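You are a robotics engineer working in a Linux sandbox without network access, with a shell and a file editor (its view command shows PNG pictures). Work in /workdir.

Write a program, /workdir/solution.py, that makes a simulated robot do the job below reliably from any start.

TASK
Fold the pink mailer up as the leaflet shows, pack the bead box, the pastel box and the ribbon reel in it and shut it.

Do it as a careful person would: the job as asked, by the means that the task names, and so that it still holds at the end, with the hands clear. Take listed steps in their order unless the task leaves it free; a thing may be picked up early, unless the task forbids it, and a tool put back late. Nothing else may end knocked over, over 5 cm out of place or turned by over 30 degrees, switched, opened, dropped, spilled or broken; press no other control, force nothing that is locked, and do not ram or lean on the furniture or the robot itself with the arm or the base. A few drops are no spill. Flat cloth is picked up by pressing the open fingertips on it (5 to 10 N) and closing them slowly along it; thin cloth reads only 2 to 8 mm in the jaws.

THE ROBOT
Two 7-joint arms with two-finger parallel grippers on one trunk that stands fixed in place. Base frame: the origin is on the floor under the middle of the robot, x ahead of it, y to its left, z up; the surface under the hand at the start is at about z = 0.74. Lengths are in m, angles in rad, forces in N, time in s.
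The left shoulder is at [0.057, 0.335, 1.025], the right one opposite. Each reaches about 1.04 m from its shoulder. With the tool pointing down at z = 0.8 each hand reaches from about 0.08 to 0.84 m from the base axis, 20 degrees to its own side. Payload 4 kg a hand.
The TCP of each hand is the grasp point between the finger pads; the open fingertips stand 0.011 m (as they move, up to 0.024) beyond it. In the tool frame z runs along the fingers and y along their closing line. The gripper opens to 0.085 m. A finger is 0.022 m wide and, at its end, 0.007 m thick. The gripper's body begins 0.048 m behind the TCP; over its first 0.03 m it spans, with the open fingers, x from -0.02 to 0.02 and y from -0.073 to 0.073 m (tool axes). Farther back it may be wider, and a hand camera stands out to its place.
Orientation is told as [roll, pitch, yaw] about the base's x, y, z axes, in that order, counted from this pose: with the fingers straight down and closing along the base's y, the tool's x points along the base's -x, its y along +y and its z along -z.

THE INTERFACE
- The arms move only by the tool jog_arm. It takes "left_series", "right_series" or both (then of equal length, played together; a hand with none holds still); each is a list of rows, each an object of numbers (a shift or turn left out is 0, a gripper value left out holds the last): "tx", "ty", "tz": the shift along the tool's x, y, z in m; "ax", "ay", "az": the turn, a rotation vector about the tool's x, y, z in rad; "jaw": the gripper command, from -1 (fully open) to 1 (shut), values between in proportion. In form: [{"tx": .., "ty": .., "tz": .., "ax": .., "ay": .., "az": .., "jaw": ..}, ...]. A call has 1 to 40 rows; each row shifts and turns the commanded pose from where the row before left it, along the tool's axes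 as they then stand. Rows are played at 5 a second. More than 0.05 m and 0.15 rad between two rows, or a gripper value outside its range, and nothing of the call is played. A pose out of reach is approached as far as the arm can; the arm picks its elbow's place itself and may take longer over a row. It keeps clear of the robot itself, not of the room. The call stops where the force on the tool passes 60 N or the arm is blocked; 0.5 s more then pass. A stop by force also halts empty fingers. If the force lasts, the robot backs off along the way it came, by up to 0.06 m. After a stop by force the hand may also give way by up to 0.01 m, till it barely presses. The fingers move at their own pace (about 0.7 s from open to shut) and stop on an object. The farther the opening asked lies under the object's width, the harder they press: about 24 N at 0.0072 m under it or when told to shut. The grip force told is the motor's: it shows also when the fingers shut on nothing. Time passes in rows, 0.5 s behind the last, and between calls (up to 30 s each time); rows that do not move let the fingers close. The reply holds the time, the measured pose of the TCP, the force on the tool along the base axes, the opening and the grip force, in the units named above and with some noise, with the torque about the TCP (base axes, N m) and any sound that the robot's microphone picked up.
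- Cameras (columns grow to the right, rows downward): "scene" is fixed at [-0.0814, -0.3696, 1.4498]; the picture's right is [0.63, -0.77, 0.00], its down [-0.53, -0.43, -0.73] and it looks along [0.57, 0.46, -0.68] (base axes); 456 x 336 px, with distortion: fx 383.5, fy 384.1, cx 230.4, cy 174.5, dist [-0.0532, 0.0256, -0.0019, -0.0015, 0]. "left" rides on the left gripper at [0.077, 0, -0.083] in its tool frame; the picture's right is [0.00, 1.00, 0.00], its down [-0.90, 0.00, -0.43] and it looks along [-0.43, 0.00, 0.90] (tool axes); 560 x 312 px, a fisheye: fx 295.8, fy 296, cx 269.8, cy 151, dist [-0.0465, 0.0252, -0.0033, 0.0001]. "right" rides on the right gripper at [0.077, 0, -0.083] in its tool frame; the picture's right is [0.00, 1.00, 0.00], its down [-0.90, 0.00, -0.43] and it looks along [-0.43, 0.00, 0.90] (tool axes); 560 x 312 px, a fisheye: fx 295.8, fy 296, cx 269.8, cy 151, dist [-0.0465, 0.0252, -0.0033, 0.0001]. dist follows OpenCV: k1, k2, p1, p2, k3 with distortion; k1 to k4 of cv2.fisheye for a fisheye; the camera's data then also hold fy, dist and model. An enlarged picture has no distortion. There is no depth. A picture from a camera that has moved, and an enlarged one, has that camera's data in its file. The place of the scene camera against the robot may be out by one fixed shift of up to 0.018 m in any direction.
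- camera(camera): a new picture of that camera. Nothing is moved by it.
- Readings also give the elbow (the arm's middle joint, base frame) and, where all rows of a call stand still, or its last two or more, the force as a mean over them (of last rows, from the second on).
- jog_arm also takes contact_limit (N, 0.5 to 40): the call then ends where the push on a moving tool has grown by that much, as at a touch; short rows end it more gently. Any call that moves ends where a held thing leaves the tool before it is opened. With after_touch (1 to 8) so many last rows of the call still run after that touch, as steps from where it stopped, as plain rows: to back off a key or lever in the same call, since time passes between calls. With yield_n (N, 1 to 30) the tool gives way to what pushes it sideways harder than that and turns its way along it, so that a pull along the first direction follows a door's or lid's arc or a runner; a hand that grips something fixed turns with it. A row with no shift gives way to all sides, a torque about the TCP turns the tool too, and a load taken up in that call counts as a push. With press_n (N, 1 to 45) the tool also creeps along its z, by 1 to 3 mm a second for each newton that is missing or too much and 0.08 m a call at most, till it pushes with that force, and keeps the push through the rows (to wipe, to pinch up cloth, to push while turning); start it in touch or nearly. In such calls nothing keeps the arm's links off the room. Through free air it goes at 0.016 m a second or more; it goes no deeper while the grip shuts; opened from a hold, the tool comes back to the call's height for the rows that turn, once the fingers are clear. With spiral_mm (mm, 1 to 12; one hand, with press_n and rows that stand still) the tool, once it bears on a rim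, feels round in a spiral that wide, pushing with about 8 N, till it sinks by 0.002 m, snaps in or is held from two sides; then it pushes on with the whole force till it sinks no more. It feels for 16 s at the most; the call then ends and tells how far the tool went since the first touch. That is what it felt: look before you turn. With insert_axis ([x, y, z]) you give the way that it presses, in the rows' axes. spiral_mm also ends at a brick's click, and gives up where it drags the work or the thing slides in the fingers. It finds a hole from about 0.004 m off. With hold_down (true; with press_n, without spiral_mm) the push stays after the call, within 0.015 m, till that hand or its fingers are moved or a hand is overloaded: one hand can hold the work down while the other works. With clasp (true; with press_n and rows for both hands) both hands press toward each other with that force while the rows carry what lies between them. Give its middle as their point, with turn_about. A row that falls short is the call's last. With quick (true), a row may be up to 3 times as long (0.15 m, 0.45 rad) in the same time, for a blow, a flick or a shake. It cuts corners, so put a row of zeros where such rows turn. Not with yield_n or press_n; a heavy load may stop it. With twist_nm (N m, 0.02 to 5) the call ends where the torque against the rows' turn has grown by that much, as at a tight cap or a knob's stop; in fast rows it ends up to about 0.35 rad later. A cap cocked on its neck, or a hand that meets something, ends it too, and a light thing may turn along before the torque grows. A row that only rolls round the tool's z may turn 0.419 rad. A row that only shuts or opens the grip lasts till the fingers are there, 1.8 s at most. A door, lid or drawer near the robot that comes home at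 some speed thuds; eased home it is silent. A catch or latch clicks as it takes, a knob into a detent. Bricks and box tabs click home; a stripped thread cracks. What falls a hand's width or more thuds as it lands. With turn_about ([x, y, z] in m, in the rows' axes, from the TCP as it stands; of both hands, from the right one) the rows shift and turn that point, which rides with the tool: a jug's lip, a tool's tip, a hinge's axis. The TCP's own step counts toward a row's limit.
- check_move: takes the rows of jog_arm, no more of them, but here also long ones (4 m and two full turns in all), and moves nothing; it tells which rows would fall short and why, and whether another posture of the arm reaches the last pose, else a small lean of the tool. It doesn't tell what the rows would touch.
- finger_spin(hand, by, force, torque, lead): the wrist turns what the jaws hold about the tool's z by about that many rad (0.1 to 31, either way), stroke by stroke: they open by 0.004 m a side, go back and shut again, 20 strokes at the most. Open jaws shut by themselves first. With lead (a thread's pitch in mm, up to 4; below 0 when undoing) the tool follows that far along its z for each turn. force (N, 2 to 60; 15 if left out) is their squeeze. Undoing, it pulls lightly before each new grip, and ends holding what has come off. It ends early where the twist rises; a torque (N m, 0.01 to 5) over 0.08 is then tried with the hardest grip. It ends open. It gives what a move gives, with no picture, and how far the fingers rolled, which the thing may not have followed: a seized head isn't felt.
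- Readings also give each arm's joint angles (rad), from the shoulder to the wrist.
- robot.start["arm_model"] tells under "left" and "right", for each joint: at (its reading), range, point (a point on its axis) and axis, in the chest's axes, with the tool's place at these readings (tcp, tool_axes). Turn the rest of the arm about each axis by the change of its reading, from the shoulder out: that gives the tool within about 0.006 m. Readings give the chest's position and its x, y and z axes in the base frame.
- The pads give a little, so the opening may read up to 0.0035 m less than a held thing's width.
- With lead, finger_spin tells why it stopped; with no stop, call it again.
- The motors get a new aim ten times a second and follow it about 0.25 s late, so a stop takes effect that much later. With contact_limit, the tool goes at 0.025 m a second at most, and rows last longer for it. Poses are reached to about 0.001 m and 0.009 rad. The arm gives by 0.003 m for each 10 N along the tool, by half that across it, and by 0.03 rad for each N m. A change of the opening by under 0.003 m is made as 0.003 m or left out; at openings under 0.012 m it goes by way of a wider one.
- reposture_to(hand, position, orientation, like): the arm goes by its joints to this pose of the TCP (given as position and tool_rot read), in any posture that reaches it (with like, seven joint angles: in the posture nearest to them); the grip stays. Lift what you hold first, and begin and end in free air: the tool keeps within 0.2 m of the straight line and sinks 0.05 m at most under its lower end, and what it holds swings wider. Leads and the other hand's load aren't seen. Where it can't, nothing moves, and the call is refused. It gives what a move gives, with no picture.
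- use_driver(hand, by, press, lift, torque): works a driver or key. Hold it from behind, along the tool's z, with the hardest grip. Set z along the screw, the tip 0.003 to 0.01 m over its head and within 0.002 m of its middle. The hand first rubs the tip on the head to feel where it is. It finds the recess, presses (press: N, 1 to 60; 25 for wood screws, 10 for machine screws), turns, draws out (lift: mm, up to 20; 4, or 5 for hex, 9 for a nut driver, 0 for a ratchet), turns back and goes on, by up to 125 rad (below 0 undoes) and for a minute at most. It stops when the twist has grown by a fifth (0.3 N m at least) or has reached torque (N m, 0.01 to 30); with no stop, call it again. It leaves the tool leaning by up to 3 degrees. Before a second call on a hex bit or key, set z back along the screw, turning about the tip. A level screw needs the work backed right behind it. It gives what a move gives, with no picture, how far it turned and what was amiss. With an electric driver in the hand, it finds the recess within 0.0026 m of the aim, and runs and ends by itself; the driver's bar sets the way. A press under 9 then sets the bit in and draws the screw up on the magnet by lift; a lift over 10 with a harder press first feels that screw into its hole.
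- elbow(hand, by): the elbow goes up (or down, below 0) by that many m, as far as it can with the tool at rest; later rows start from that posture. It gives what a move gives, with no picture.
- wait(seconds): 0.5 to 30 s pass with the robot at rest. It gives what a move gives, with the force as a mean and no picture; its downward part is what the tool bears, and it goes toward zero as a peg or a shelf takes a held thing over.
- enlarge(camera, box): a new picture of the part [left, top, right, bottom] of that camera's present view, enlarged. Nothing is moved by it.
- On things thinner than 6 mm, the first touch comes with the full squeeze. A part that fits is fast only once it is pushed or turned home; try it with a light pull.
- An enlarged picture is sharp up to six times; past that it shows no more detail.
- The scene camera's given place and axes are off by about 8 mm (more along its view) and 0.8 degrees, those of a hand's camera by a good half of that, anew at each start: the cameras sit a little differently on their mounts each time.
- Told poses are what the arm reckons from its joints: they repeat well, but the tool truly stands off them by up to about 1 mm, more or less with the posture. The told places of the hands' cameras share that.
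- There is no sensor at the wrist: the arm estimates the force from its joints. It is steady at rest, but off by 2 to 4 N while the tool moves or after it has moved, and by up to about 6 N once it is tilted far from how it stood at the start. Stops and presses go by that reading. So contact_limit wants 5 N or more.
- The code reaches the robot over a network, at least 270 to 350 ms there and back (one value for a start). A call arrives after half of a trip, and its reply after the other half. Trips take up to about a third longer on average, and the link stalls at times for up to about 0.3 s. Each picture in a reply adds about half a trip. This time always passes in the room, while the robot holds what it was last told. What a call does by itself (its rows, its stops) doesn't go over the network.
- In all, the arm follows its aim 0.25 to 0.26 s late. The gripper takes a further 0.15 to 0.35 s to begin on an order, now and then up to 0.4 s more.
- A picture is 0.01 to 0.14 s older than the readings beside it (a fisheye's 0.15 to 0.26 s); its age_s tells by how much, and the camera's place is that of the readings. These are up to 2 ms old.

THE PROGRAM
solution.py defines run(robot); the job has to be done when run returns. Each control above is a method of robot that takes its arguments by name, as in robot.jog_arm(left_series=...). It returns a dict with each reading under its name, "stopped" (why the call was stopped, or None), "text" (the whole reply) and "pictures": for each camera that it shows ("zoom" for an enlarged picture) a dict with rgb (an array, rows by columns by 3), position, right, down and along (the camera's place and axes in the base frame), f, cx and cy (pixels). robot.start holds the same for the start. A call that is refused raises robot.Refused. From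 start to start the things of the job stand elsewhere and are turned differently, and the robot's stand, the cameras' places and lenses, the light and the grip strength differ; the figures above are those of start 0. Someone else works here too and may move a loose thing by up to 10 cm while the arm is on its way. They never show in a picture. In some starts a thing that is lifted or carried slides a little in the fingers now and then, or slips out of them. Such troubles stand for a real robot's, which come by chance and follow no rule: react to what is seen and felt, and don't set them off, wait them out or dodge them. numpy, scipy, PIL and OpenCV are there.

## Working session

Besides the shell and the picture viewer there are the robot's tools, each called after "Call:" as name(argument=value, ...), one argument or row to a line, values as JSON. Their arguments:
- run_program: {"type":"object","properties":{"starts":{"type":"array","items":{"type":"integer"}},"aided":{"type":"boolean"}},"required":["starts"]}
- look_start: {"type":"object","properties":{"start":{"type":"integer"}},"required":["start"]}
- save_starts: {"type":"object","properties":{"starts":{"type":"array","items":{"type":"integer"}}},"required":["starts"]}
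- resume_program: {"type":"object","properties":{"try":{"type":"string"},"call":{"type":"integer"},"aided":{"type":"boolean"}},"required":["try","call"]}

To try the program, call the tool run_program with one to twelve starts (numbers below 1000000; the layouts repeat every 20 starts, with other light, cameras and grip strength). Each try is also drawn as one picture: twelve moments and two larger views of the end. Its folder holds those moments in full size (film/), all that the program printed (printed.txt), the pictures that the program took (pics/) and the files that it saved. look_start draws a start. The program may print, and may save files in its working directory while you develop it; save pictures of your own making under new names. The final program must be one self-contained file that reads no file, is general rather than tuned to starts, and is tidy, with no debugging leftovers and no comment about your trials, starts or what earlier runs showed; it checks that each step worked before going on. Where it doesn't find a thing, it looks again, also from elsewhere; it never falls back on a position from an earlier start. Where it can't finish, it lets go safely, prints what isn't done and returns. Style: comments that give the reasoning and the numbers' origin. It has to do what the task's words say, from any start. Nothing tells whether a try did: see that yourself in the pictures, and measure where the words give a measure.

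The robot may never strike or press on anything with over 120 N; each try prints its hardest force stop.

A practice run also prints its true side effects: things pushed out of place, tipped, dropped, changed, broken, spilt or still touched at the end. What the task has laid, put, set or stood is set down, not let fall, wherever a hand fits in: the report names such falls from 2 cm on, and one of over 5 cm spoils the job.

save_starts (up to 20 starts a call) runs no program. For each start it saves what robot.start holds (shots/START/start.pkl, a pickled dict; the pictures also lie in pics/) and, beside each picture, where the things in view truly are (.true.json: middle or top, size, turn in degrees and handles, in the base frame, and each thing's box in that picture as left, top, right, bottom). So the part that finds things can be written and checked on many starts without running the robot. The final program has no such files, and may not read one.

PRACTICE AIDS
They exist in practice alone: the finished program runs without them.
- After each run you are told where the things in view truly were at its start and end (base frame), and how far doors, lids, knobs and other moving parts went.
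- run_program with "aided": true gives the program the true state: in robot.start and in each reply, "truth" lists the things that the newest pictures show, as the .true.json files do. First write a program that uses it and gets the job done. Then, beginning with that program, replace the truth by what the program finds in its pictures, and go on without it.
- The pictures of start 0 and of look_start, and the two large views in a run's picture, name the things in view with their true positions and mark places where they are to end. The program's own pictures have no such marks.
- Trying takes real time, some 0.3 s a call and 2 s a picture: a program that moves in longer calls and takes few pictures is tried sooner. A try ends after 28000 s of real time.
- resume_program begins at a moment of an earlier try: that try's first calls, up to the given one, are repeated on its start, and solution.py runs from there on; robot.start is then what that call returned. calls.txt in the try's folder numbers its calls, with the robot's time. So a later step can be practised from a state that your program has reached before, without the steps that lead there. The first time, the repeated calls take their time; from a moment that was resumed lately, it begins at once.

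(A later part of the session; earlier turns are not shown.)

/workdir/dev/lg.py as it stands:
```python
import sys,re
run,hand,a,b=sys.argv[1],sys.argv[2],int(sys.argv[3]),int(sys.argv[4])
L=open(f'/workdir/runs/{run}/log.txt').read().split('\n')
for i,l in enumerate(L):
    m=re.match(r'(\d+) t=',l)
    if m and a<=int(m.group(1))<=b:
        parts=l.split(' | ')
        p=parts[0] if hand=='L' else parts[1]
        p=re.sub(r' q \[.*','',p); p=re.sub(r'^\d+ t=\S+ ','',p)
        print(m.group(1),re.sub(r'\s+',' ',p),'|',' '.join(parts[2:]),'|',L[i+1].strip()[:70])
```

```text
start 115: the program ran to its end; ended at 691 s after 276 calls; force stops 0; side effects: none; picture: runs/037_start115/film.png
truly, at the start (base frame, m): pink mailer middle [0.326, -0.025, 0.741], turned -97.0 degrees; bead box middle [0.565, -0.234, 0.749], turned -108.0 degrees; pink mailer inside top [0.33, -0.025, 0.743], turned -97.0 degrees; pastel box middle [0.485, 0.323, 0.748], turned -178.0 degrees; ribbon reel middle [0.354, -0.315, 0.749], turned -51.0 degrees; pink mailer left lid wing middle [0.518, 0.057, 0.741], turned to 0.0 degrees (shut 90.0, open 0.0); pink mailer left back ear middle [0.429, 0.079, 0.741], turned to 0.0 degrees (shut 90.0, open 0.0); pink mailer lid middle [0.504, -0.047, 0.741], turned to -0.0 degrees (shut 90.0, open 0.0); pink mailer left inner wall middle [0.35, 0.168, 0.741], turned to 0.0 degrees (shut 90.0, open 0.0); pink mailer left wall top middle [0.346, 0.134, 0.741], turned to 0.0 degrees (shut 90.0, open 0.0); pink mailer left outer wall middle [0.342, 0.099, 0.741], turned to -0.0 degrees (shut 90.0, open 0.0); pink mailer right lid wing middle [0.492, -0.152, 0.741], turned to 0.0 degrees (shut 90.0, open 0.0); pink mailer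 tuck flap middle [0.589, -0.058, 0.741], turned to -0.0 degrees (shut 90.0, open 0.0); pink mailer back wall middle [0.416, -0.036, 0.741], turned to -0.0 degrees (shut 90.0, open 0.0); pink mailer right back ear middle [0.4, -0.151, 0.741], turned to 0.0 degrees (shut 90.0, open 0.0); mailer leaflet middle [0.778, -0.022, 0.873], turned -91.0 degrees
truly, at the end (base frame, m): pink mailer right wall top middle [0.452, -0.082, 0.805], turned to 85.3 degrees (shut 90.0, open 0.0); pink mailer left wall top middle [0.455, 0.099, 0.804], turned to 92.7 degrees (shut 90.0, open 0.0); pink mailer right outer wall middle [0.452, -0.085, 0.773], turned to 89.6 degrees (shut 90.0, open 0.0); pink mailer left outer wall middle [0.455, 0.102, 0.773], turned to 89.6 degrees (shut 90.0, open 0.0); pink mailer left front ear middle [0.422, 0.099, 0.772], turned to 89.5 degrees (shut 90.0, open 0.0); pink mailer right inner wall middle [0.452, -0.078, 0.774], turned to 94.0 degrees (shut 90.0, open 0.0); pink mailer right lid wing middle [0.453, -0.072, 0.779], turned to 94.5 degrees (shut 90.0, open 0.0); pink mailer left inner wall middle [0.455, 0.095, 0.773], turned to 86.6 degrees (shut 90.0, open 0.0); pink mailer lid middle [0.454, 0.009, 0.802], turned to 90.9 degrees (shut 90.0, open 0.0); pink mailer front wall middle [0.394, 0.009, 0.773], turned to 89.2 degrees (shut 90.0, open 0.0); pink mailer tuck flap middle [0.397, 0.009, 0.772], turned to 88.7 degrees (shut 90.0, open 0.0); pink mailer back wall middle [0.512, 0.008, 0.773], turned to 91.2 degrees (shut 90.0, open 0.0); owl wing middle [0.488, -0.565, 0.745], turned -76.0 degrees; mailer leaflet middle [0.778, -0.022, 0.873], turned -91.0 degrees; teal t-shirt middle [0.434, 0.611, 0.763], its own corners (two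 of the hem, then the upper outer ends) [[0.353, 0.569, 0.742], [0.436, 0.531, 0.755], [0.51, 0.541, 0.751], [0.373, 0.7, 0.741]], the middle of its top edge [0.545, 0.608, 0.754], 24% lying open; owl beak middle [0.596, -0.581, 0.745], turned -55.0 degrees
truly, parts that move: pink mailer left lid wing turns from 90 (shut) to 0 (open) degrees: 0 at the start, 0 to 161.5 on the way, 95.1 at the end; pink mailer left back ear turns from 90 (shut) to 0 (open) degrees: 0 at the start, -35.2 to 157 on the way, 89.5 at the end; pink mailer lid turns from 90 (shut) to 0 (open) degrees: -0 at the start, -4 to 90.9 on the way, 90.9 at the end; pink mailer left inner wall turns from 90 (shut) to 0 (open) degrees: 0 at the start, 0 to 110.7 on the way, 86.6 at the end; pink mailer left wall top turns from 90 (shut) to 0 (open) degrees: 0 at the start, 0 to 99.6 on the way, 92.7 at the end; pink mailer left outer wall turns from 90 (shut) to 0 (open) degrees: -0 at the start, -0 to 90.4 on the way, 89.6 at the end; pink mailer right lid wing turns from 90 (shut) to 0 (open) degrees: 0 at the start, 0 to 160.9 on the way, 94.5 at the end; pink mailer tuck flap turns from 90 (shut) to 0 (open) degrees: -0 at the start, -0.3 to 109.6 on the way, 88.7 at the end
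Trouble with the pastel box: the left hand has lost its hold.

start 116: the program ran to its end; ended at 683 s after 257 calls; force stops 0; side effects: none; picture: runs/037_start116/film.png
truly, at the start (base frame, m): pink mailer middle [0.429, -0.05, 0.741], turned -101.0 degrees; bead box middle [0.489, -0.344, 0.749], turned 156.0 degrees; pink mailer inside top [0.433, -0.051, 0.743], turned -101.0 degrees; pastel box middle [0.634, 0.15, 0.748], turned -162.0 degrees; ribbon reel middle [0.647, -0.283, 0.749], turned 119.0 degrees; pink mailer left inner wall middle [0.466, 0.141, 0.741], turned to 0.0 degrees (shut 90.0, open 0.0); pink mailer left wall top middle [0.459, 0.107, 0.741], turned to 0.0 degrees (shut 90.0, open 0.0); pink mailer left outer wall middle [0.453, 0.073, 0.741], turned to -0.0 degrees (shut 90.0, open 0.0); pink mailer left back ear middle [0.539, 0.048, 0.741], turned to 0.0 degrees (shut 90.0, open 0.0); pink mailer right inner wall middle [0.393, -0.24, 0.741], turned to 0.0 degrees (shut 90.0, open 0.0); pink mailer right back ear middle [0.495, -0.181, 0.741], turned to 0.0 degrees (shut 90.0, open 0.0); pink mailer left front ear middle [0.364, 0.081, 0.741], turned to -0.0 degrees (shut 90.0, open 0.0); pink mailer left lid wing middle [0.626, 0.02, 0.741], turned to 0.0 degrees (shut 90.0, open 0.0); pink mailer right lid wing middle [0.587, -0.187, 0.741], turned to 0.0 degrees (shut 90.0, open 0.0); pink mailer right wall top middle [0.399, -0.207, 0.741], turned to 0.0 degrees (shut 90.0, open 0.0); owl wing middle [0.538, -0.565, 0.745], turned -76.0 degrees
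truly, at the end (base frame, m): pink mailer left wall top middle [0.458, 0.069, 0.804], turned to 92.8 degrees (shut 90.0, open 0.0); pink mailer right wall top middle [0.456, -0.112, 0.805], turned to 86.8 degrees (shut 90.0, open 0.0); pink mailer left outer wall middle [0.458, 0.072, 0.773], turned to 89.6 degrees (shut 90.0, open 0.0); pink mailer left front ear middle [0.425, 0.069, 0.772], turned to 89.5 degrees (shut 90.0, open 0.0); pink mailer right outer wall middle [0.456, -0.115, 0.773], turned to 89.6 degrees (shut 90.0, open 0.0); pink mailer left inner wall middle [0.458, 0.065, 0.773], turned to 86.5 degrees (shut 90.0, open 0.0); pink mailer right lid wing middle [0.457, -0.102, 0.779], turned to 94.8 degrees (shut 90.0, open 0.0); pink mailer right inner wall middle [0.456, -0.108, 0.774], turned to 92.6 degrees (shut 90.0, open 0.0); pink mailer lid middle [0.458, -0.022, 0.803], turned to 90.6 degrees (shut 90.0, open 0.0); pink mailer tuck flap middle [0.401, -0.021, 0.773], turned to 89.0 degrees (shut 90.0, open 0.0); pink mailer front wall middle [0.398, -0.021, 0.773], turned to 89.3 degrees (shut 90.0, open 0.0); pink mailer back wall middle [0.516, -0.022, 0.773], turned to 91.1 degrees (shut 90.0, open 0.0); owl wing middle [0.538, -0.565, 0.745], turned -76.0 degrees; owl beak middle [0.646, -0.581, 0.745], turned -55.0 degrees
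truly, parts that move: pink mailer left inner wall turns from 90 (shut) to 0 (open) degrees: 0 at the start, 0 to 106.8 on the way, 86.5 at the end; pink mailer left wall top turns from 90 (shut) to 0 (open) degrees: 0 at the start, 0 to 99 on the way, 92.8 at the end; pink mailer left outer wall turns from 90 (shut) to 0 (open) degrees: -0 at the start, -0 to 90.4 on the way, 89.6 at the end; pink mailer left back ear turns from 90 (shut) to 0 (open) degrees: 0 at the start, -28.5 to 156.5 on the way, 89.5 at the end; pink mailer right inner wall turns from 90 (shut) to 0 (open) degrees: 0 at the start, 0 to 109.9 on the way, 92.6 at the end; pink mailer right back ear turns from 90 (shut) to 0 (open) degrees: 0 at the start, -28.5 to 158.6 on the way, 89.5 at the end; pink mailer left front ear turns from 90 (shut) to 0 (open) degrees: -0 at the start, -7.4 to 164.7 on the way, 89.5 at the end; pink mailer left lid wing turns from 90 (shut) to 0 (open) degrees: 0 at the start, 0 to 161.7 on the way, 95.2 at the end

start 117: the program ran to its end; ended at 830 s after 328 calls; force stops 0; side effects: none; picture: runs/037_start117/film.png
truly, at the start (base frame, m): pink mailer middle [0.432, 0.08, 0.741], turned -122.0 degrees; bead box middle [0.398, -0.196, 0.749], turned -121.0 degrees; pink mailer inside top [0.436, 0.078, 0.743], turned -122.0 degrees; pastel box middle [0.624, 0.271, 0.748], turned -33.0 degrees; ribbon reel middle [0.538, -0.208, 0.749], turned 146.0 degrees; pink mailer left wall top middle [0.517, 0.215, 0.741], turned to 0.0 degrees (shut 90.0, open 0.0); pink mailer left inner wall middle [0.536, 0.244, 0.741], turned to 0.0 degrees (shut 90.0, open 0.0); pink mailer left outer wall middle [0.499, 0.186, 0.741], turned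 to -0.0 degrees (shut 90.0, open 0.0); pink mailer left front ear middle [0.419, 0.226, 0.741], turned to -0.0 degrees (shut 90.0, open 0.0); pink mailer left back ear middle [0.57, 0.131, 0.741], turned to 0.0 degrees (shut 90.0, open 0.0); pink mailer right lid wing middle [0.528, -0.105, 0.741], turned to 0.0 degrees (shut 90.0, open 0.0); pink mailer front wall middle [0.356, 0.128, 0.741], turned to 0.0 degrees (shut 90.0, open 0.0); pink mailer right back ear middle [0.446, -0.066, 0.741], turned to 0.0 degrees (shut 90.0, open 0.0); pink mailer back wall middle [0.509, 0.032, 0.741], turned to -0.0 degrees (shut 90.0, open 0.0); pink mailer lid middle [0.584, -0.016, 0.741], turned to -0.0 degrees (shut 90.0, open 0.0); pink mailer left lid wing middle [0.641, 0.073, 0.741], turned to 0.0 degrees (shut 90.0, open 0.0)
truly, at the end (base frame, m): pink mailer left wall top middle [0.454, 0.14, 0.805], turned to 86.6 degrees (shut 90.0, open 0.0); pink mailer right wall top middle [0.457, -0.04, 0.805], turned to 84.7 degrees (shut 90.0, open 0.0); pink mailer left outer wall middle [0.454, 0.143, 0.773], turned to 89.6 degrees (shut 90.0, open 0.0); pink mailer left front ear middle [0.421, 0.14, 0.772], turned to 89.5 degrees (shut 90.0, open 0.0); pink mailer right outer wall middle [0.457, -0.044, 0.773], turned to 89.6 degrees (shut 90.0, open 0.0); pink mailer left inner wall middle [0.454, 0.136, 0.774], turned to 92.8 degrees (shut 90.0, open 0.0); pink mailer left lid wing middle [0.455, 0.129, 0.779], turned to 96.2 degrees (shut 90.0, open 0.0); pink mailer right inner wall middle [0.457, -0.036, 0.774], turned to 94.6 degrees (shut 90.0, open 0.0); pink mailer right lid wing middle [0.458, -0.031, 0.779], turned to 93.6 degrees (shut 90.0, open 0.0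); pink mailer lid middle [0.456, 0.05, 0.802], turned to 91.2 degrees (shut 90.0, open 0.0); pink mailer front wall middle [0.396, 0.049, 0.773], turned to 89.2 degrees (shut 90.0, open 0.0); pink mailer tuck flap middle [0.399, 0.049, 0.772], turned to 88.4 degrees (shut 90.0, open 0.0); pink mailer back wall middle [0.514, 0.051, 0.773], turned to 91.1 degrees (shut 90.0, open 0.0); owl wing middle [0.538, -0.515, 0.745], turned -76.0 degrees; mailer leaflet middle [0.829, -0.051, 0.873], turned -89.0 degrees; teal t-shirt middle [0.483, 0.661, 0.763], its own corners (two of the hem, then the upper outer ends) [[0.403, 0.619, 0.742], [0.486, 0.581, 0.755], [0.56, 0.591, 0.751], [0.423, 0.75, 0.741]], the middle of its top edge [0.595, 0.658, 0.754], 24% lying open
truly, parts that move: pink mailer left wall top turns from 90 (shut) to 0 (open) degrees: 0 at the start, 0 to 99.7 on the way, 86.6 at the end; pink mailer left inner wall turns from 90 (shut) to 0 (open) degrees: 0 at the start, 0 to 110.2 on the way, 92.8 at the end; pink mailer left outer wall turns from 90 (shut) to 0 (open) degrees: -0 at the start, -0 to 90.4 on the way, 89.6 at the end; pink mailer left front ear turns from 90 (shut) to 0 (open) degrees: -0 at the start, -8.1 to 163.5 on the way, 89.5 at the end; pink mailer left back ear turns from 90 (shut) to 0 (open) degrees: 0 at the start, -35.7 to 159.4 on the way, 89.5 at the end; pink mailer right lid wing turns from 90 (shut) to 0 (open) degrees: 0 at the start, 0 to 159 on the way, 93.6 at the end; pink mailer front wall turns from 90 (shut) to 0 (open) degrees: 0 at the start, 0 to 138.8 on the way, 89.2 at the end; pink mailer right back ear turns from 90 (shut) to 0 (open) degrees: 0 at the start, -35.7 to 156.4 on the way, 89.5 at the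 end
Trouble with the bead box: the bead box is not square between the fingers.

start 119: the program ran to its end; ended at 827 s after 321 calls; force stops 0; side effects: none; picture: runs/037_start119/film.png
truly, at the start (base frame, m): pink mailer middle [0.339, 0.018, 0.741], turned -99.0 degrees; bead box middle [0.622, -0.233, 0.749], turned 69.0 degrees; pink mailer inside top [0.343, 0.017, 0.743], turned -99.0 degrees; pastel box middle [0.629, 0.24, 0.748], turned 63.0 degrees; ribbon reel middle [0.487, -0.266, 0.749], turned 142.0 degrees; pink mailer left lid wing middle [0.534, 0.092, 0.741], turned to 0.0 degrees (shut 90.0, open 0.0); pink mailer left back ear middle [0.446, 0.117, 0.741], turned to 0.0 degrees (shut 90.0, open 0.0); pink mailer right lid wing middle [0.5, -0.116, 0.741], turned to 0.0 degrees (shut 90.0, open 0.0); pink mailer lid middle [0.516, -0.012, 0.741], turned to -0.0 degrees (shut 90.0, open 0.0); pink mailer left wall top middle [0.366, 0.175, 0.741], turned to 0.0 degrees (shut 90.0, open 0.0); pink mailer left outer wall middle [0.36, 0.141, 0.741], turned to -0.0 degrees (shut 90.0, open 0.0); pink mailer back wall middle [0.429, 0.003, 0.741], turned to -0.0 degrees (shut 90.0, open 0.0); pink mailer left inner wall middle [0.371, 0.209, 0.741], turned to 0.0 degrees (shut 90.0, open 0.0); pink mailer right back ear middle [0.408, -0.112, 0.741], turned to 0.0 degrees (shut 90.0, open 0.0); pink mailer tuck flap middle [0.6, -0.026, 0.741], turned to -0.0 degrees (shut 90.0, open 0.0); mailer leaflet middle [0.778, 0.01, 0.873], turned -91.0 degrees
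truly, at the end (base frame, m): pink mailer right wall top middle [0.454, -0.043, 0.805], turned to 82.4 degrees (shut 90.0, open 0.0); pink mailer left wall top middle [0.458, 0.137, 0.804], turned to 93.1 degrees (shut 90.0, open 0.0); pink mailer right outer wall middle [0.454, -0.047, 0.773], turned to 89.6 degrees (shut 90.0, open 0.0); pink mailer right inner wall middle [0.454, -0.039, 0.774], turned to 96.9 degrees (shut 90.0, open 0.0); pink mailer left outer wall middle [0.458, 0.14, 0.773], turned to 89.6 degrees (shut 90.0, open 0.0); pink mailer left front ear middle [0.425, 0.138, 0.772], turned to 89.5 degrees (shut 90.0, open 0.0); pink mailer right lid wing middle [0.455, -0.033, 0.779], turned to 95.9 degrees (shut 90.0, open 0.0); pink mailer left inner wall middle [0.458, 0.133, 0.773], turned to 86.3 degrees (shut 90.0, open 0.0); pink mailer lid middle [0.456, 0.047, 0.802], turned to 91.2 degrees (shut 90.0, open 0.0); pink mailer front wall middle [0.397, 0.048, 0.773], turned to 89.2 degrees (shut 90.0, open 0.0); pink mailer tuck flap middle [0.4, 0.048, 0.772], turned to 88.4 degrees (shut 90.0, open 0.0); pink mailer back wall middle [0.514, 0.046, 0.773], turned to 91.1 degrees (shut 90.0, open 0.0); owl wing middle [0.488, -0.515, 0.745], turned -76.0 degrees; mailer leaflet middle [0.778, 0.01, 0.873], turned -91.0 degrees; teal t-shirt middle [0.433, 0.661, 0.763], its own corners (two of the hem, then the upper outer ends) [[0.353, 0.619, 0.742], [0.436, 0.581, 0.755], [0.51, 0.591, 0.751], [0.373, 0.75, 0.741]], the middle of its top edge [0.545, 0.658, 0.754], 24% lying open; owl beak middle [0.596, -0.531, 0.745], turned -55.0 degrees
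truly, parts that move: pink mailer left lid wing turns from 90 (shut) to 0 (open) degrees: 0 at the start, 0 to 159.8 on the way, 94 at the end; pink mailer left back ear turns from 90 (shut) to 0 (open) degrees: 0 at the start, -33.7 to 157.6 on the way, 89.5 at the end; pink mailer right lid wing turns from 90 (shut) to 0 (open) degrees: 0 at the start, 0 to 162.6 on the way, 95.9 at the end; pink mailer lid turns from 90 (shut) to 0 (open) degrees: -0 at the start, -3.8 to 91.2 on the way, 91.2 at the end; pink mailer left wall top turns from 90 (shut) to 0 (open) degrees: 0 at the start, 0 to 99.4 on the way, 93.1 at the end; pink mailer left outer wall turns from 90 (shut) to 0 (open) degrees: -0 at the start, -0 to 90.4 on the way, 89.6 at the end; pink mailer back wall turns from 90 (shut) to 0 (open) degrees: -0 at the start, -0 to 149.7 on the way, 91.1 at the end; pink mailer left inner wall turns from 90 (shut) to 0 (open) degrees: 0 at the start, 0 to 107.7 on the way, 86.3 at the end
Trouble with the bead box: the bead box is not square between the fingers.
```

```bash
cd /workdir; grep -n -A14 "bead box at" runs/037_start111/notes.txt | cut -c1-200 | tail -18; for s in runs/037_start1*; do echo $s $(grep -E 'caught|vee 18|last 9|down t|lid pressed' $s/notes.txt | grep -v 'set down' | sed -E 's/#[0-9]+ //; s/t=.* fR ([-0-9,]*) .* (LID[-0-9]+).*(TF[0-9]+).*/\1 \2 \3;/' | cut -c1-45); done
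```

```text
34:#166 bead box at [ 427.  -313.7] yaw 42 t=None fL -0,0,0 fR -1,-1,1 | M 452,0,0 y0 t0 | BW89 || true [ 427. -313.  749.] 42.0
35-#169 gripped 42.0 t=425.0 fL -0,-0,1 fR 1,0,2 | M 452,0,0 y0 t0 | BW89
36-#174 set down 39.5 t=437.6 fL -1,1,1 fR -0,-3,6 | M 373,106,44 y-19 t49 | BW90 LLW-10 LID62 RLW-8 TF8
37-#179 look [354.1 137.3  -2.2] misfit 0.308 t=None fL -1,1,0 fR 1,-0,-1 | M 372,111,0 y-11 t0 | BW90 LID28 || 
38-#190 far look [370.8 111.5 -10.8] misfit 0.289 t=467.1 fL 0,-1,0 fR 1,1,0 | M 372,111,0 y-11 t0 | BW90 LID28 || 
39-#190 trouble: the mailer is not as it was left t=467.1 fL 0,-1,0 fR 1,1,0 | M 372,111,0 y-11 t0 | BW90 LID28
40-#193 look [354.7 137.5  -2.2] misfit 0.310 t=None fL 0,-1,-0 fR 1,-0,0 | M 372,111,0 y-11 t0 | BW90 LID28 || 
41-#204 far look [370.7 111.4 -10.8] misfit 0.286 t=497.1 fL 1,-0,0 fR -0,-0,2 | M 372,111,0 y-11 t0 | BW90 LID28 || 
42-#204 trouble: the mailer is not as it was left t=497.1 fL 1,-0,0 fR -0,-0,2 | M 372,111,0 y-11 t0 | BW90 LID28
43-#207 look [354.2 138.3  -2.2] misfit 0.310 t=None fL 1,1,1 fR -1,0,1 | M 372,111,0 y-11 t0 | BW90 LID28 || 
44-#218 far look [370.9 111.7 -10.8] misfit 0.288 t=527.5 fL 0,-2,-0 fR 1,2,1 | M 372,111,0 y-11 t0 | BW90 LID28 || 
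45-#218 trouble: the mailer is not as it was left t=527.5 fL 0,-2,-0 fR 1,2,1 | M 372,111,0 y-11 t0 | BW90 LID28
46-#221 look [353.8 139.9  -2.4] misfit 0.311 t=None fL 0,1,0 fR 2,-1,2 | M 372,111,0 y-11 t0 | BW90 LID28 || 
47-#232 far look [370.7 111.5 -10.8] misfit 0.285 t=558.3 fL 0,-1,1 fR 0,0,2 | M 372,111,0 y-11 t0 | BW90 LID28 || 
48-#232 trouble: the mailer is not as it was left t=558.3 fL 0,-1,1 fR 0,0,2 | M 372,111,0 y-11 t0 | BW90 LID28
runs/037_start101 lid 36 caught False 4,2,1 LID50 TF54; vee 18 -2,0,3 LID70 TF110; last 9 1,-0,2 LID74 TF101; down -1,0,5 LID88 TF91; lid pressed 62.8 -0,0,-1 LID91 TF88;
runs/037_start102 lid 36 caught False 3,0,2 LID50 TF54; vee 18 -5,1,2 LID70 TF108; last 9 2,-1,7 LID72 TF102; down 2,-1,6 LID88 TF92; lid pressed 63.1 -0,1,-1 LID91 TF88;
runs/037_start105 lid 36 caught False 3,-1,-0 LID49 TF53; vee 18 -4,2,4 LID69 TF112; last 9 2,1,6 LID71 TF103; down 0,-0,8 LID87 TF93; lid pressed 63.6 0,-0,0 LID91 TF88;
runs/037_start106 lid 36 caught False 2,-0,1 LID50 TF54; vee 18 -4,0,3 LID71 TF108; last 9 2,-0,4 LID77 TF100; down 1,-0,5 LID89 TF90; lid pressed 62.8 -1,0,0 LID91 TF88;
runs/037_start108 lid 36 caught False 0,-2,2 LID50 TF55; vee 18 -1,-0,4 LID70 TF107; last 9 4,2,2 LID74 TF102; down 1,0,4 LID86 TF94; lid pressed 62.6 1,-2,-1 LID90 TF89;
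runs/037_start109 lid 36 caught False 4,0,2 LID50 TF54; vee 18 -3,-1,3 LID71 TF105; last 9 2,-2,4 LID76 TF100; down 1,-2,6 LID89 TF90; lid pressed 63.8 -2,0,0 LID91 TF88;
runs/037_start111
runs/037_start113 lid 36 caught False -0,1,3 LID50 TF54; vee 18 -2,-2,4 LID68 TF114; last 9 1,-1,4 LID75 TF101; down -1,-0,6 LID88 TF92; lid pressed 62.8 -1,-1,0 LID91 TF88;
runs/037_start115 lid 36 caught False 2,1,1 LID50 TF55; vee 18 -3,0,3 LID70 TF110; last 9 0,-0,5 LID74 TF102; down -1,-0,6 LID89 TF91; lid pressed 62.9 0,2,-0 LID91 TF89;
runs/037_start116 lid 36 caught False 3,1,4 LID50 TF54; vee 18 -4,1,4 LID69 TF110; last 9 2,0,6 LID75 TF101; down 1,-1,7 LID87 TF92; lid pressed 63.2 -0,1,3 LID91 TF89;
runs/037_start117 lid 36 caught False 3,-1,2 LID50 TF54; vee 18 -2,-1,4 LID71 TF106; last 9 2,-2,5 LID75 TF101; down -0,-2,7 LID88 TF92; lid pressed 63.1 0,1,2 LID91 TF88;
runs/037_start119 lid 36 caught False 3,2,1 LID49 TF54; vee 18 -1,-0,2 LID70 TF107; last 9 3,-0,4 LID74 TF102; down 1,-1,5 LID87 TF93; lid pressed 62.9 0,0,0 LID91 TF88;
```

View /workdir/runs/037_start111/film.png

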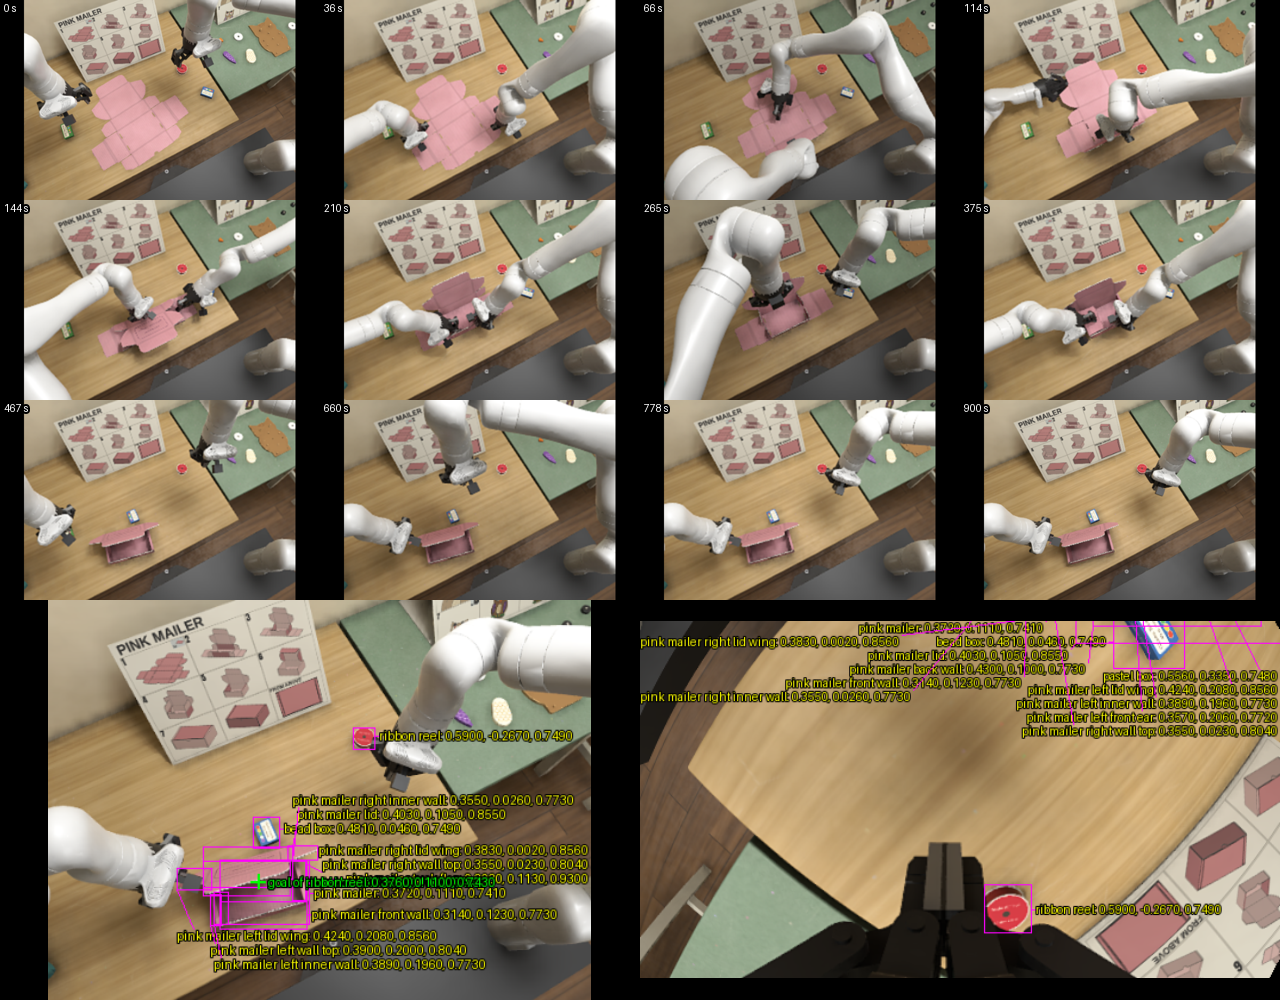

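```bash
cd /workdir; python3 dev/lg.py 037_start111 R 162 177; sed -n '170,176p' runs/037_start111/calls.txt | cut -c1-200; for s in 106 113 115 117 119; do grep -B3 -A4 trouble runs/037_start$s/notes.txt | cut -c1-175 | sed -E 's/fL.*\| M/M/'; echo; done
```

```text
162 R aim [ 462. -25. 1069.9 0. 0. 0. 0. ] off [ 0.7 -0.8 0.1 0. 0.1 -0. 0. ] f [ 0.8 -1.5 1.8] | M 452,0,0 y0 t0 BW89 | 
163 R aim [ 462.3 -25.3 1069.9 0. 0. 0. 0. ] off [ 0.4 -0.5 0.1 0. 0.1 -0. 0. ] f [ 0.8 -1.5 1.8] q 0 | M 452,0,0 y0 t0 BW89 | taken
164 R aim [ 423.2 -215. 909.9 -45. 0. -10. 0. ] off [-0.1 0.2 -0. -0.2 0. -0.2 0. ] f [2. 0.7 3.7] | M 452,0,0 y0 t0 BW89 | 
165 R aim [ 409.2 -332.9 834.9 -137.7 0. 0. 0. ] off [ 0.6 0.4 0.1 0. 0.2 -0. 0. ] f [-1.1 -0.8 0.8] | M 452,0,0 y0 t0 BW89 | 
166 R aim [ 409.4 -332.7 834.9 -137.7 0.1 -0. 0. ] off [ 0.3 0.3 0.1 0. 0.1 -0. 0. ] f [-1.1 -0.8 0.8] q 0 | M 452,0,0 y0 t0 BW89 | taken
167 R aim [ 426.2 -314.5 774.6 -137.7 13.3 12.1 66. ] off [-0.2 -0.8 0. -0.2 -0.1 0.2 0.4] f [1.8 1.6 1.8] | M 452,0,0 y0 t0 BW89 | 
168 R aim [ 426.2 -314.5 752.6 -137.7 13.3 12.1 66. ] off [ 0.8 -0.3 -0.8 -0.2 -0.1 0.1 0.4] f [0.6 0.4 3. ] | M 452,0,0 y0 t0 BW89 | 
169 R aim [ 425.1 -315.5 748.1 -137.7 13.3 12.1 33. ] off [ 1. -0. 0.9 0.3 -0.1 0.1 9. ] f [0.6 0.5 1.8] | M 452,0,0 y0 t0 BW89 | 
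170 R aim [ 425.1 -315.5 780.1 -137.7 13.3 12.1 33. ] off [ 0.5 0.3 0.6 0.4 -0.1 0.1 9. ] f [ 1.6 -0.3 -0.4] | M 452,0,0 y0 t0 BW89 | 
171 R aim [478. 39.5 798.9 -2.9 -18.3 -16.4 33. ] off [-2.8 0.9 3.3 0.1 1.4 -0.6 9. ] f [-0.3 -2.8 6.9] | M 369,105,39 y-20 t41 BW90 LID51 RLW-3 TF12 | 
172 R aim [478. 39.5 798.9 -2.9 -18.3 -16.4 33. ] off [ 2.4 -0.3 1.3 -0.3 -0.8 -0.3 9. ] f [-1. -3.4 6.8] | M 373,103,42 y-20 t46 BW90 LLW-8 LID58 RLW-8 TF11 | 
173 R aim [478. 39.5 798.9 -2.9 -18.3 -16.4 33. ] off [ 0. 0.6 -0.2 0.2 -0.1 0.5 9. ] f [-0.3 -3.1 5.4] | M 373,106,42 y-20 t46 BW90 LLW-8 LID59 RLW-8 TF9 | 
174 R aim [480. 39.5 749.9 -2.9 -18.3 -16.4 33. ] off [ 0. 1.2 46.5 0.3 -0.1 0.2 9. ] f [-0.1 -3.4 5.8] | M 373,106,44 y-19 t49 BW90 LLW-10 LID62 RLW-8 TF8 | stopped in row 3 (right hand): the force on the tool changed by as muc
175 R aim [471.2 33. 823.3 -2.7 -18.5 -16.2 50. ] off [-1.3 -1.8 -3.3 -0.1 -0.5 0.8 0.1] f [ 0.8 -1.5 1. ] | M 372,111,0 y-11 t0 BW90 LID28 | 
176 R aim [471.2 33. 823.3 -2.7 -18.5 -16.2 50. ] off [ 0.6 -0. 0.5 -0.3 -0.3 0.1 0.1] f [ 0.6 -1.4 0.2] | M 372,111,0 y-11 t0 BW90 LID28 | 
177 R aim [413. -59.9 909.9 -0.2 0. 0. 0. ] off [ 0.4 0.6 0.6 0.3 -0.2 -0.2 0. ] f [ 1.9 -0.3 0.6] | M 372,111,0 y-11 t0 BW90 LID28 | 
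170 426.1 s jog_arm
171 433.8 s jog_arm
172 434.9 s jog_arm
173 436.1 s jog_arm
174 437.6 s jog_arm
175 439.3 s jog_arm
176 440.4 s jog_arm
#207 look [463.6 -10.6   1.3] misfit 0.000 t=None M 461,-10,0 y1 t0 | BW89 LIW96 LWT83 RIW96 RWT84 || 
#210 pastel box at [624.8 191.7] yaw 13 t=None M 461,-10,0 y1 t0 | BW89 LIW96 LWT83 RIW96 RWT84 || true [623. 192. 748.] 103.0
#213 gripped 70.1 t=516.0 M 461,-10,0 y1 t0 | BW89 LIW96 LWT83 RIW96 RWT84
#215 trouble: the left hand has lost its hold t=519.5 M 461,-10,0 y1 t0 | BW89 LIW96 LWT83 RIW96 RWT84
#220 look [463.8 -11.2   1.4] misfit 0.000 t=None M 461,-10,0 y1 t0 | BW89 LIW96 LWT83 RIW96 RWT84 || 
#223 pastel box at [539.6 269.2] yaw 14 t=None M 461,-10,0 y1 t0 | BW89 LIW96 LWT83 RIW96 RWT84 || true [538. 269. 748.] 103.0
#226 gripped 70.1 t=544.4 M 461,-10,0 y1 t0 | BW89 LIW96 LWT83 RIW96 RWT84
#229 set down 5.6 t=553.2 M 461,-10,0 y1 t0 | BW89 LIW96 LWT83 RIW96 RWT84

#208 look [465.6  -4.4   3.2] misfit 0.000 t=None M 463,-5,0 y3 t0 | BW89 LIW96 LWT84 || 
#211 ribbon reel at [ 516.8 -269.7] yaw 0 t=None M 463,-5,0 y3 t0 | BW89 LIW96 LWT84 || true [ 517. -271.  749.] 74.0
#214 gripped 49.6 t=492.5 M 463,-5,0 y3 t0 | BW89 LIW96 LWT84
#216 trouble: the right hand has lost its hold t=496.9 M 463,-5,0 y3 t0 | BW89 LIW96 LWT84
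#221 look [465.1  -4.2   3.2] misfit 0.001 t=None M 463,-5,0 y3 t0 | BW89 LIW96 LWT84 || 
#224 ribbon reel at [ 455.3 -199.2] yaw 0 t=None M 463,-5,0 y3 t0 | BW89 LIW96 LWT84 || true [ 455. -200.  749.] 104.0
#227 gripped 49.2 t=520.5 M 463,-5,0 y3 t0 | BW89 LIW96 LWT84
#230 set down 1.1 t=529.9 M 463,-5,0 y3 t0 | BW89 LIW96 LWT84

#191 look [458.9  -0.8  -0. ] misfit 0.000 t=None M 456,-1,0 y0 t0 | BW89 LIW96 LWT84 RWT85 || 
#194 pastel box at [484.5 322.4] yaw 91 t=None M 456,-1,0 y0 t0 | BW89 LIW96 LWT84 RWT85 || true [485. 323. 748.] -178.0
#197 gripped 70.1 t=470.3 M 456,-1,0 y0 t0 | BW89 LIW96 LWT84 RWT85
#200 trouble: the left hand has lost its hold t=477.5 M 456,-1,0 y0 t0 | BW89 LIW96 LWT84 RWT85
#205 look [458.8  -0.7  -0. ] misfit 0.000 t=None M 456,-1,0 y0 t0 | BW89 LIW96 LWT84 RWT85 || 
#208 pastel box at [443.3 212.5] yaw 0 t=None M 456,-1,0 y0 t0 | BW89 LIW96 LWT84 RWT85 || true [443. 211. 748.] 90.0
#211 gripped 70.1 t=501.4 M 456,-1,0 y0 t0 | BW89 LIW96 LWT84 RWT85
#215 set down 2.5 t=511.0 M 456,-1,0 y0 t0 | BW89 LIW96 LWT84 RWT85

#224 look [452.4  41.2   1.2] misfit 0.005 t=None M 451,43,0 y1 t0 | BW89 RIW95 RWT85 || 
#227 bead box at [ 360.6 -240.7] yaw 59 t=None M 451,43,0 y1 t0 | BW89 RIW95 RWT85 || true [ 360. -241.  749.] -121.0
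#230 gripped 33.6 t=556.2 M 451,43,0 y1 t0 | BW89 RIW95 RWT85
#230 trouble: the bead box is not square between the fingers t=556.2 M 451,43,0 y1 t0 | BW89 RIW95 RWT85
#235 look [453.2  41.1   1.2] misfit 0.005 t=None M 451,43,0 y1 t0 | BW89 RIW95 RWT85 || 
#238 bead box at [ 339.7 -297.6] yaw 59 t=None M 451,43,0 y1 t0 | BW89 RIW95 RWT85 || true [ 340. -297.  749.] -121.0
#241 gripped 42.0 t=581.1 M 451,43,0 y1 t0 | BW89 RIW95 RWT85
#244 set down 1.6 t=593.5 M 451,43,0 y1 t0 | BW89 RIW95 RWT85

#210 look [463.   37.7  -1.5] misfit 0.001 t=None M 462,38,0 y-1 t0 | BW89 RIW97 RWT82 || 
#213 bead box at [ 621.1 -233.4] yaw 69 t=None M 462,38,0 y-1 t0 | BW89 RIW97 RWT82 || true [ 622. -233.  749.] 69.0
#216 gripped 32.8 t=531.5 M 462,38,0 y-1 t0 | BW89 RIW97 RWT82
#216 trouble: the bead box is not square between the fingers t=531.5 M 462,38,0 y-1 t0 | BW89 RIW97 RWT82
#221 look [463.3  37.6  -1.1] misfit 0.001 t=None M 462,38,0 y-1 t0 | BW89 RIW97 RWT82 || 
#224 bead box at [ 625.9 -135.5] yaw 63 t=None M 462,38,0 y-1 t0 | BW89 RIW97 RWT82 || true [ 627. -136.  749.] 63.0
#227 gripped 42.0 t=561.2 M 462,38,0 y-1 t0 | BW89 RIW97 RWT82
#230 set down 0.8 t=574.0 M 462,38,0 y-1 t0 | BW89 RIW97 RWT82
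```

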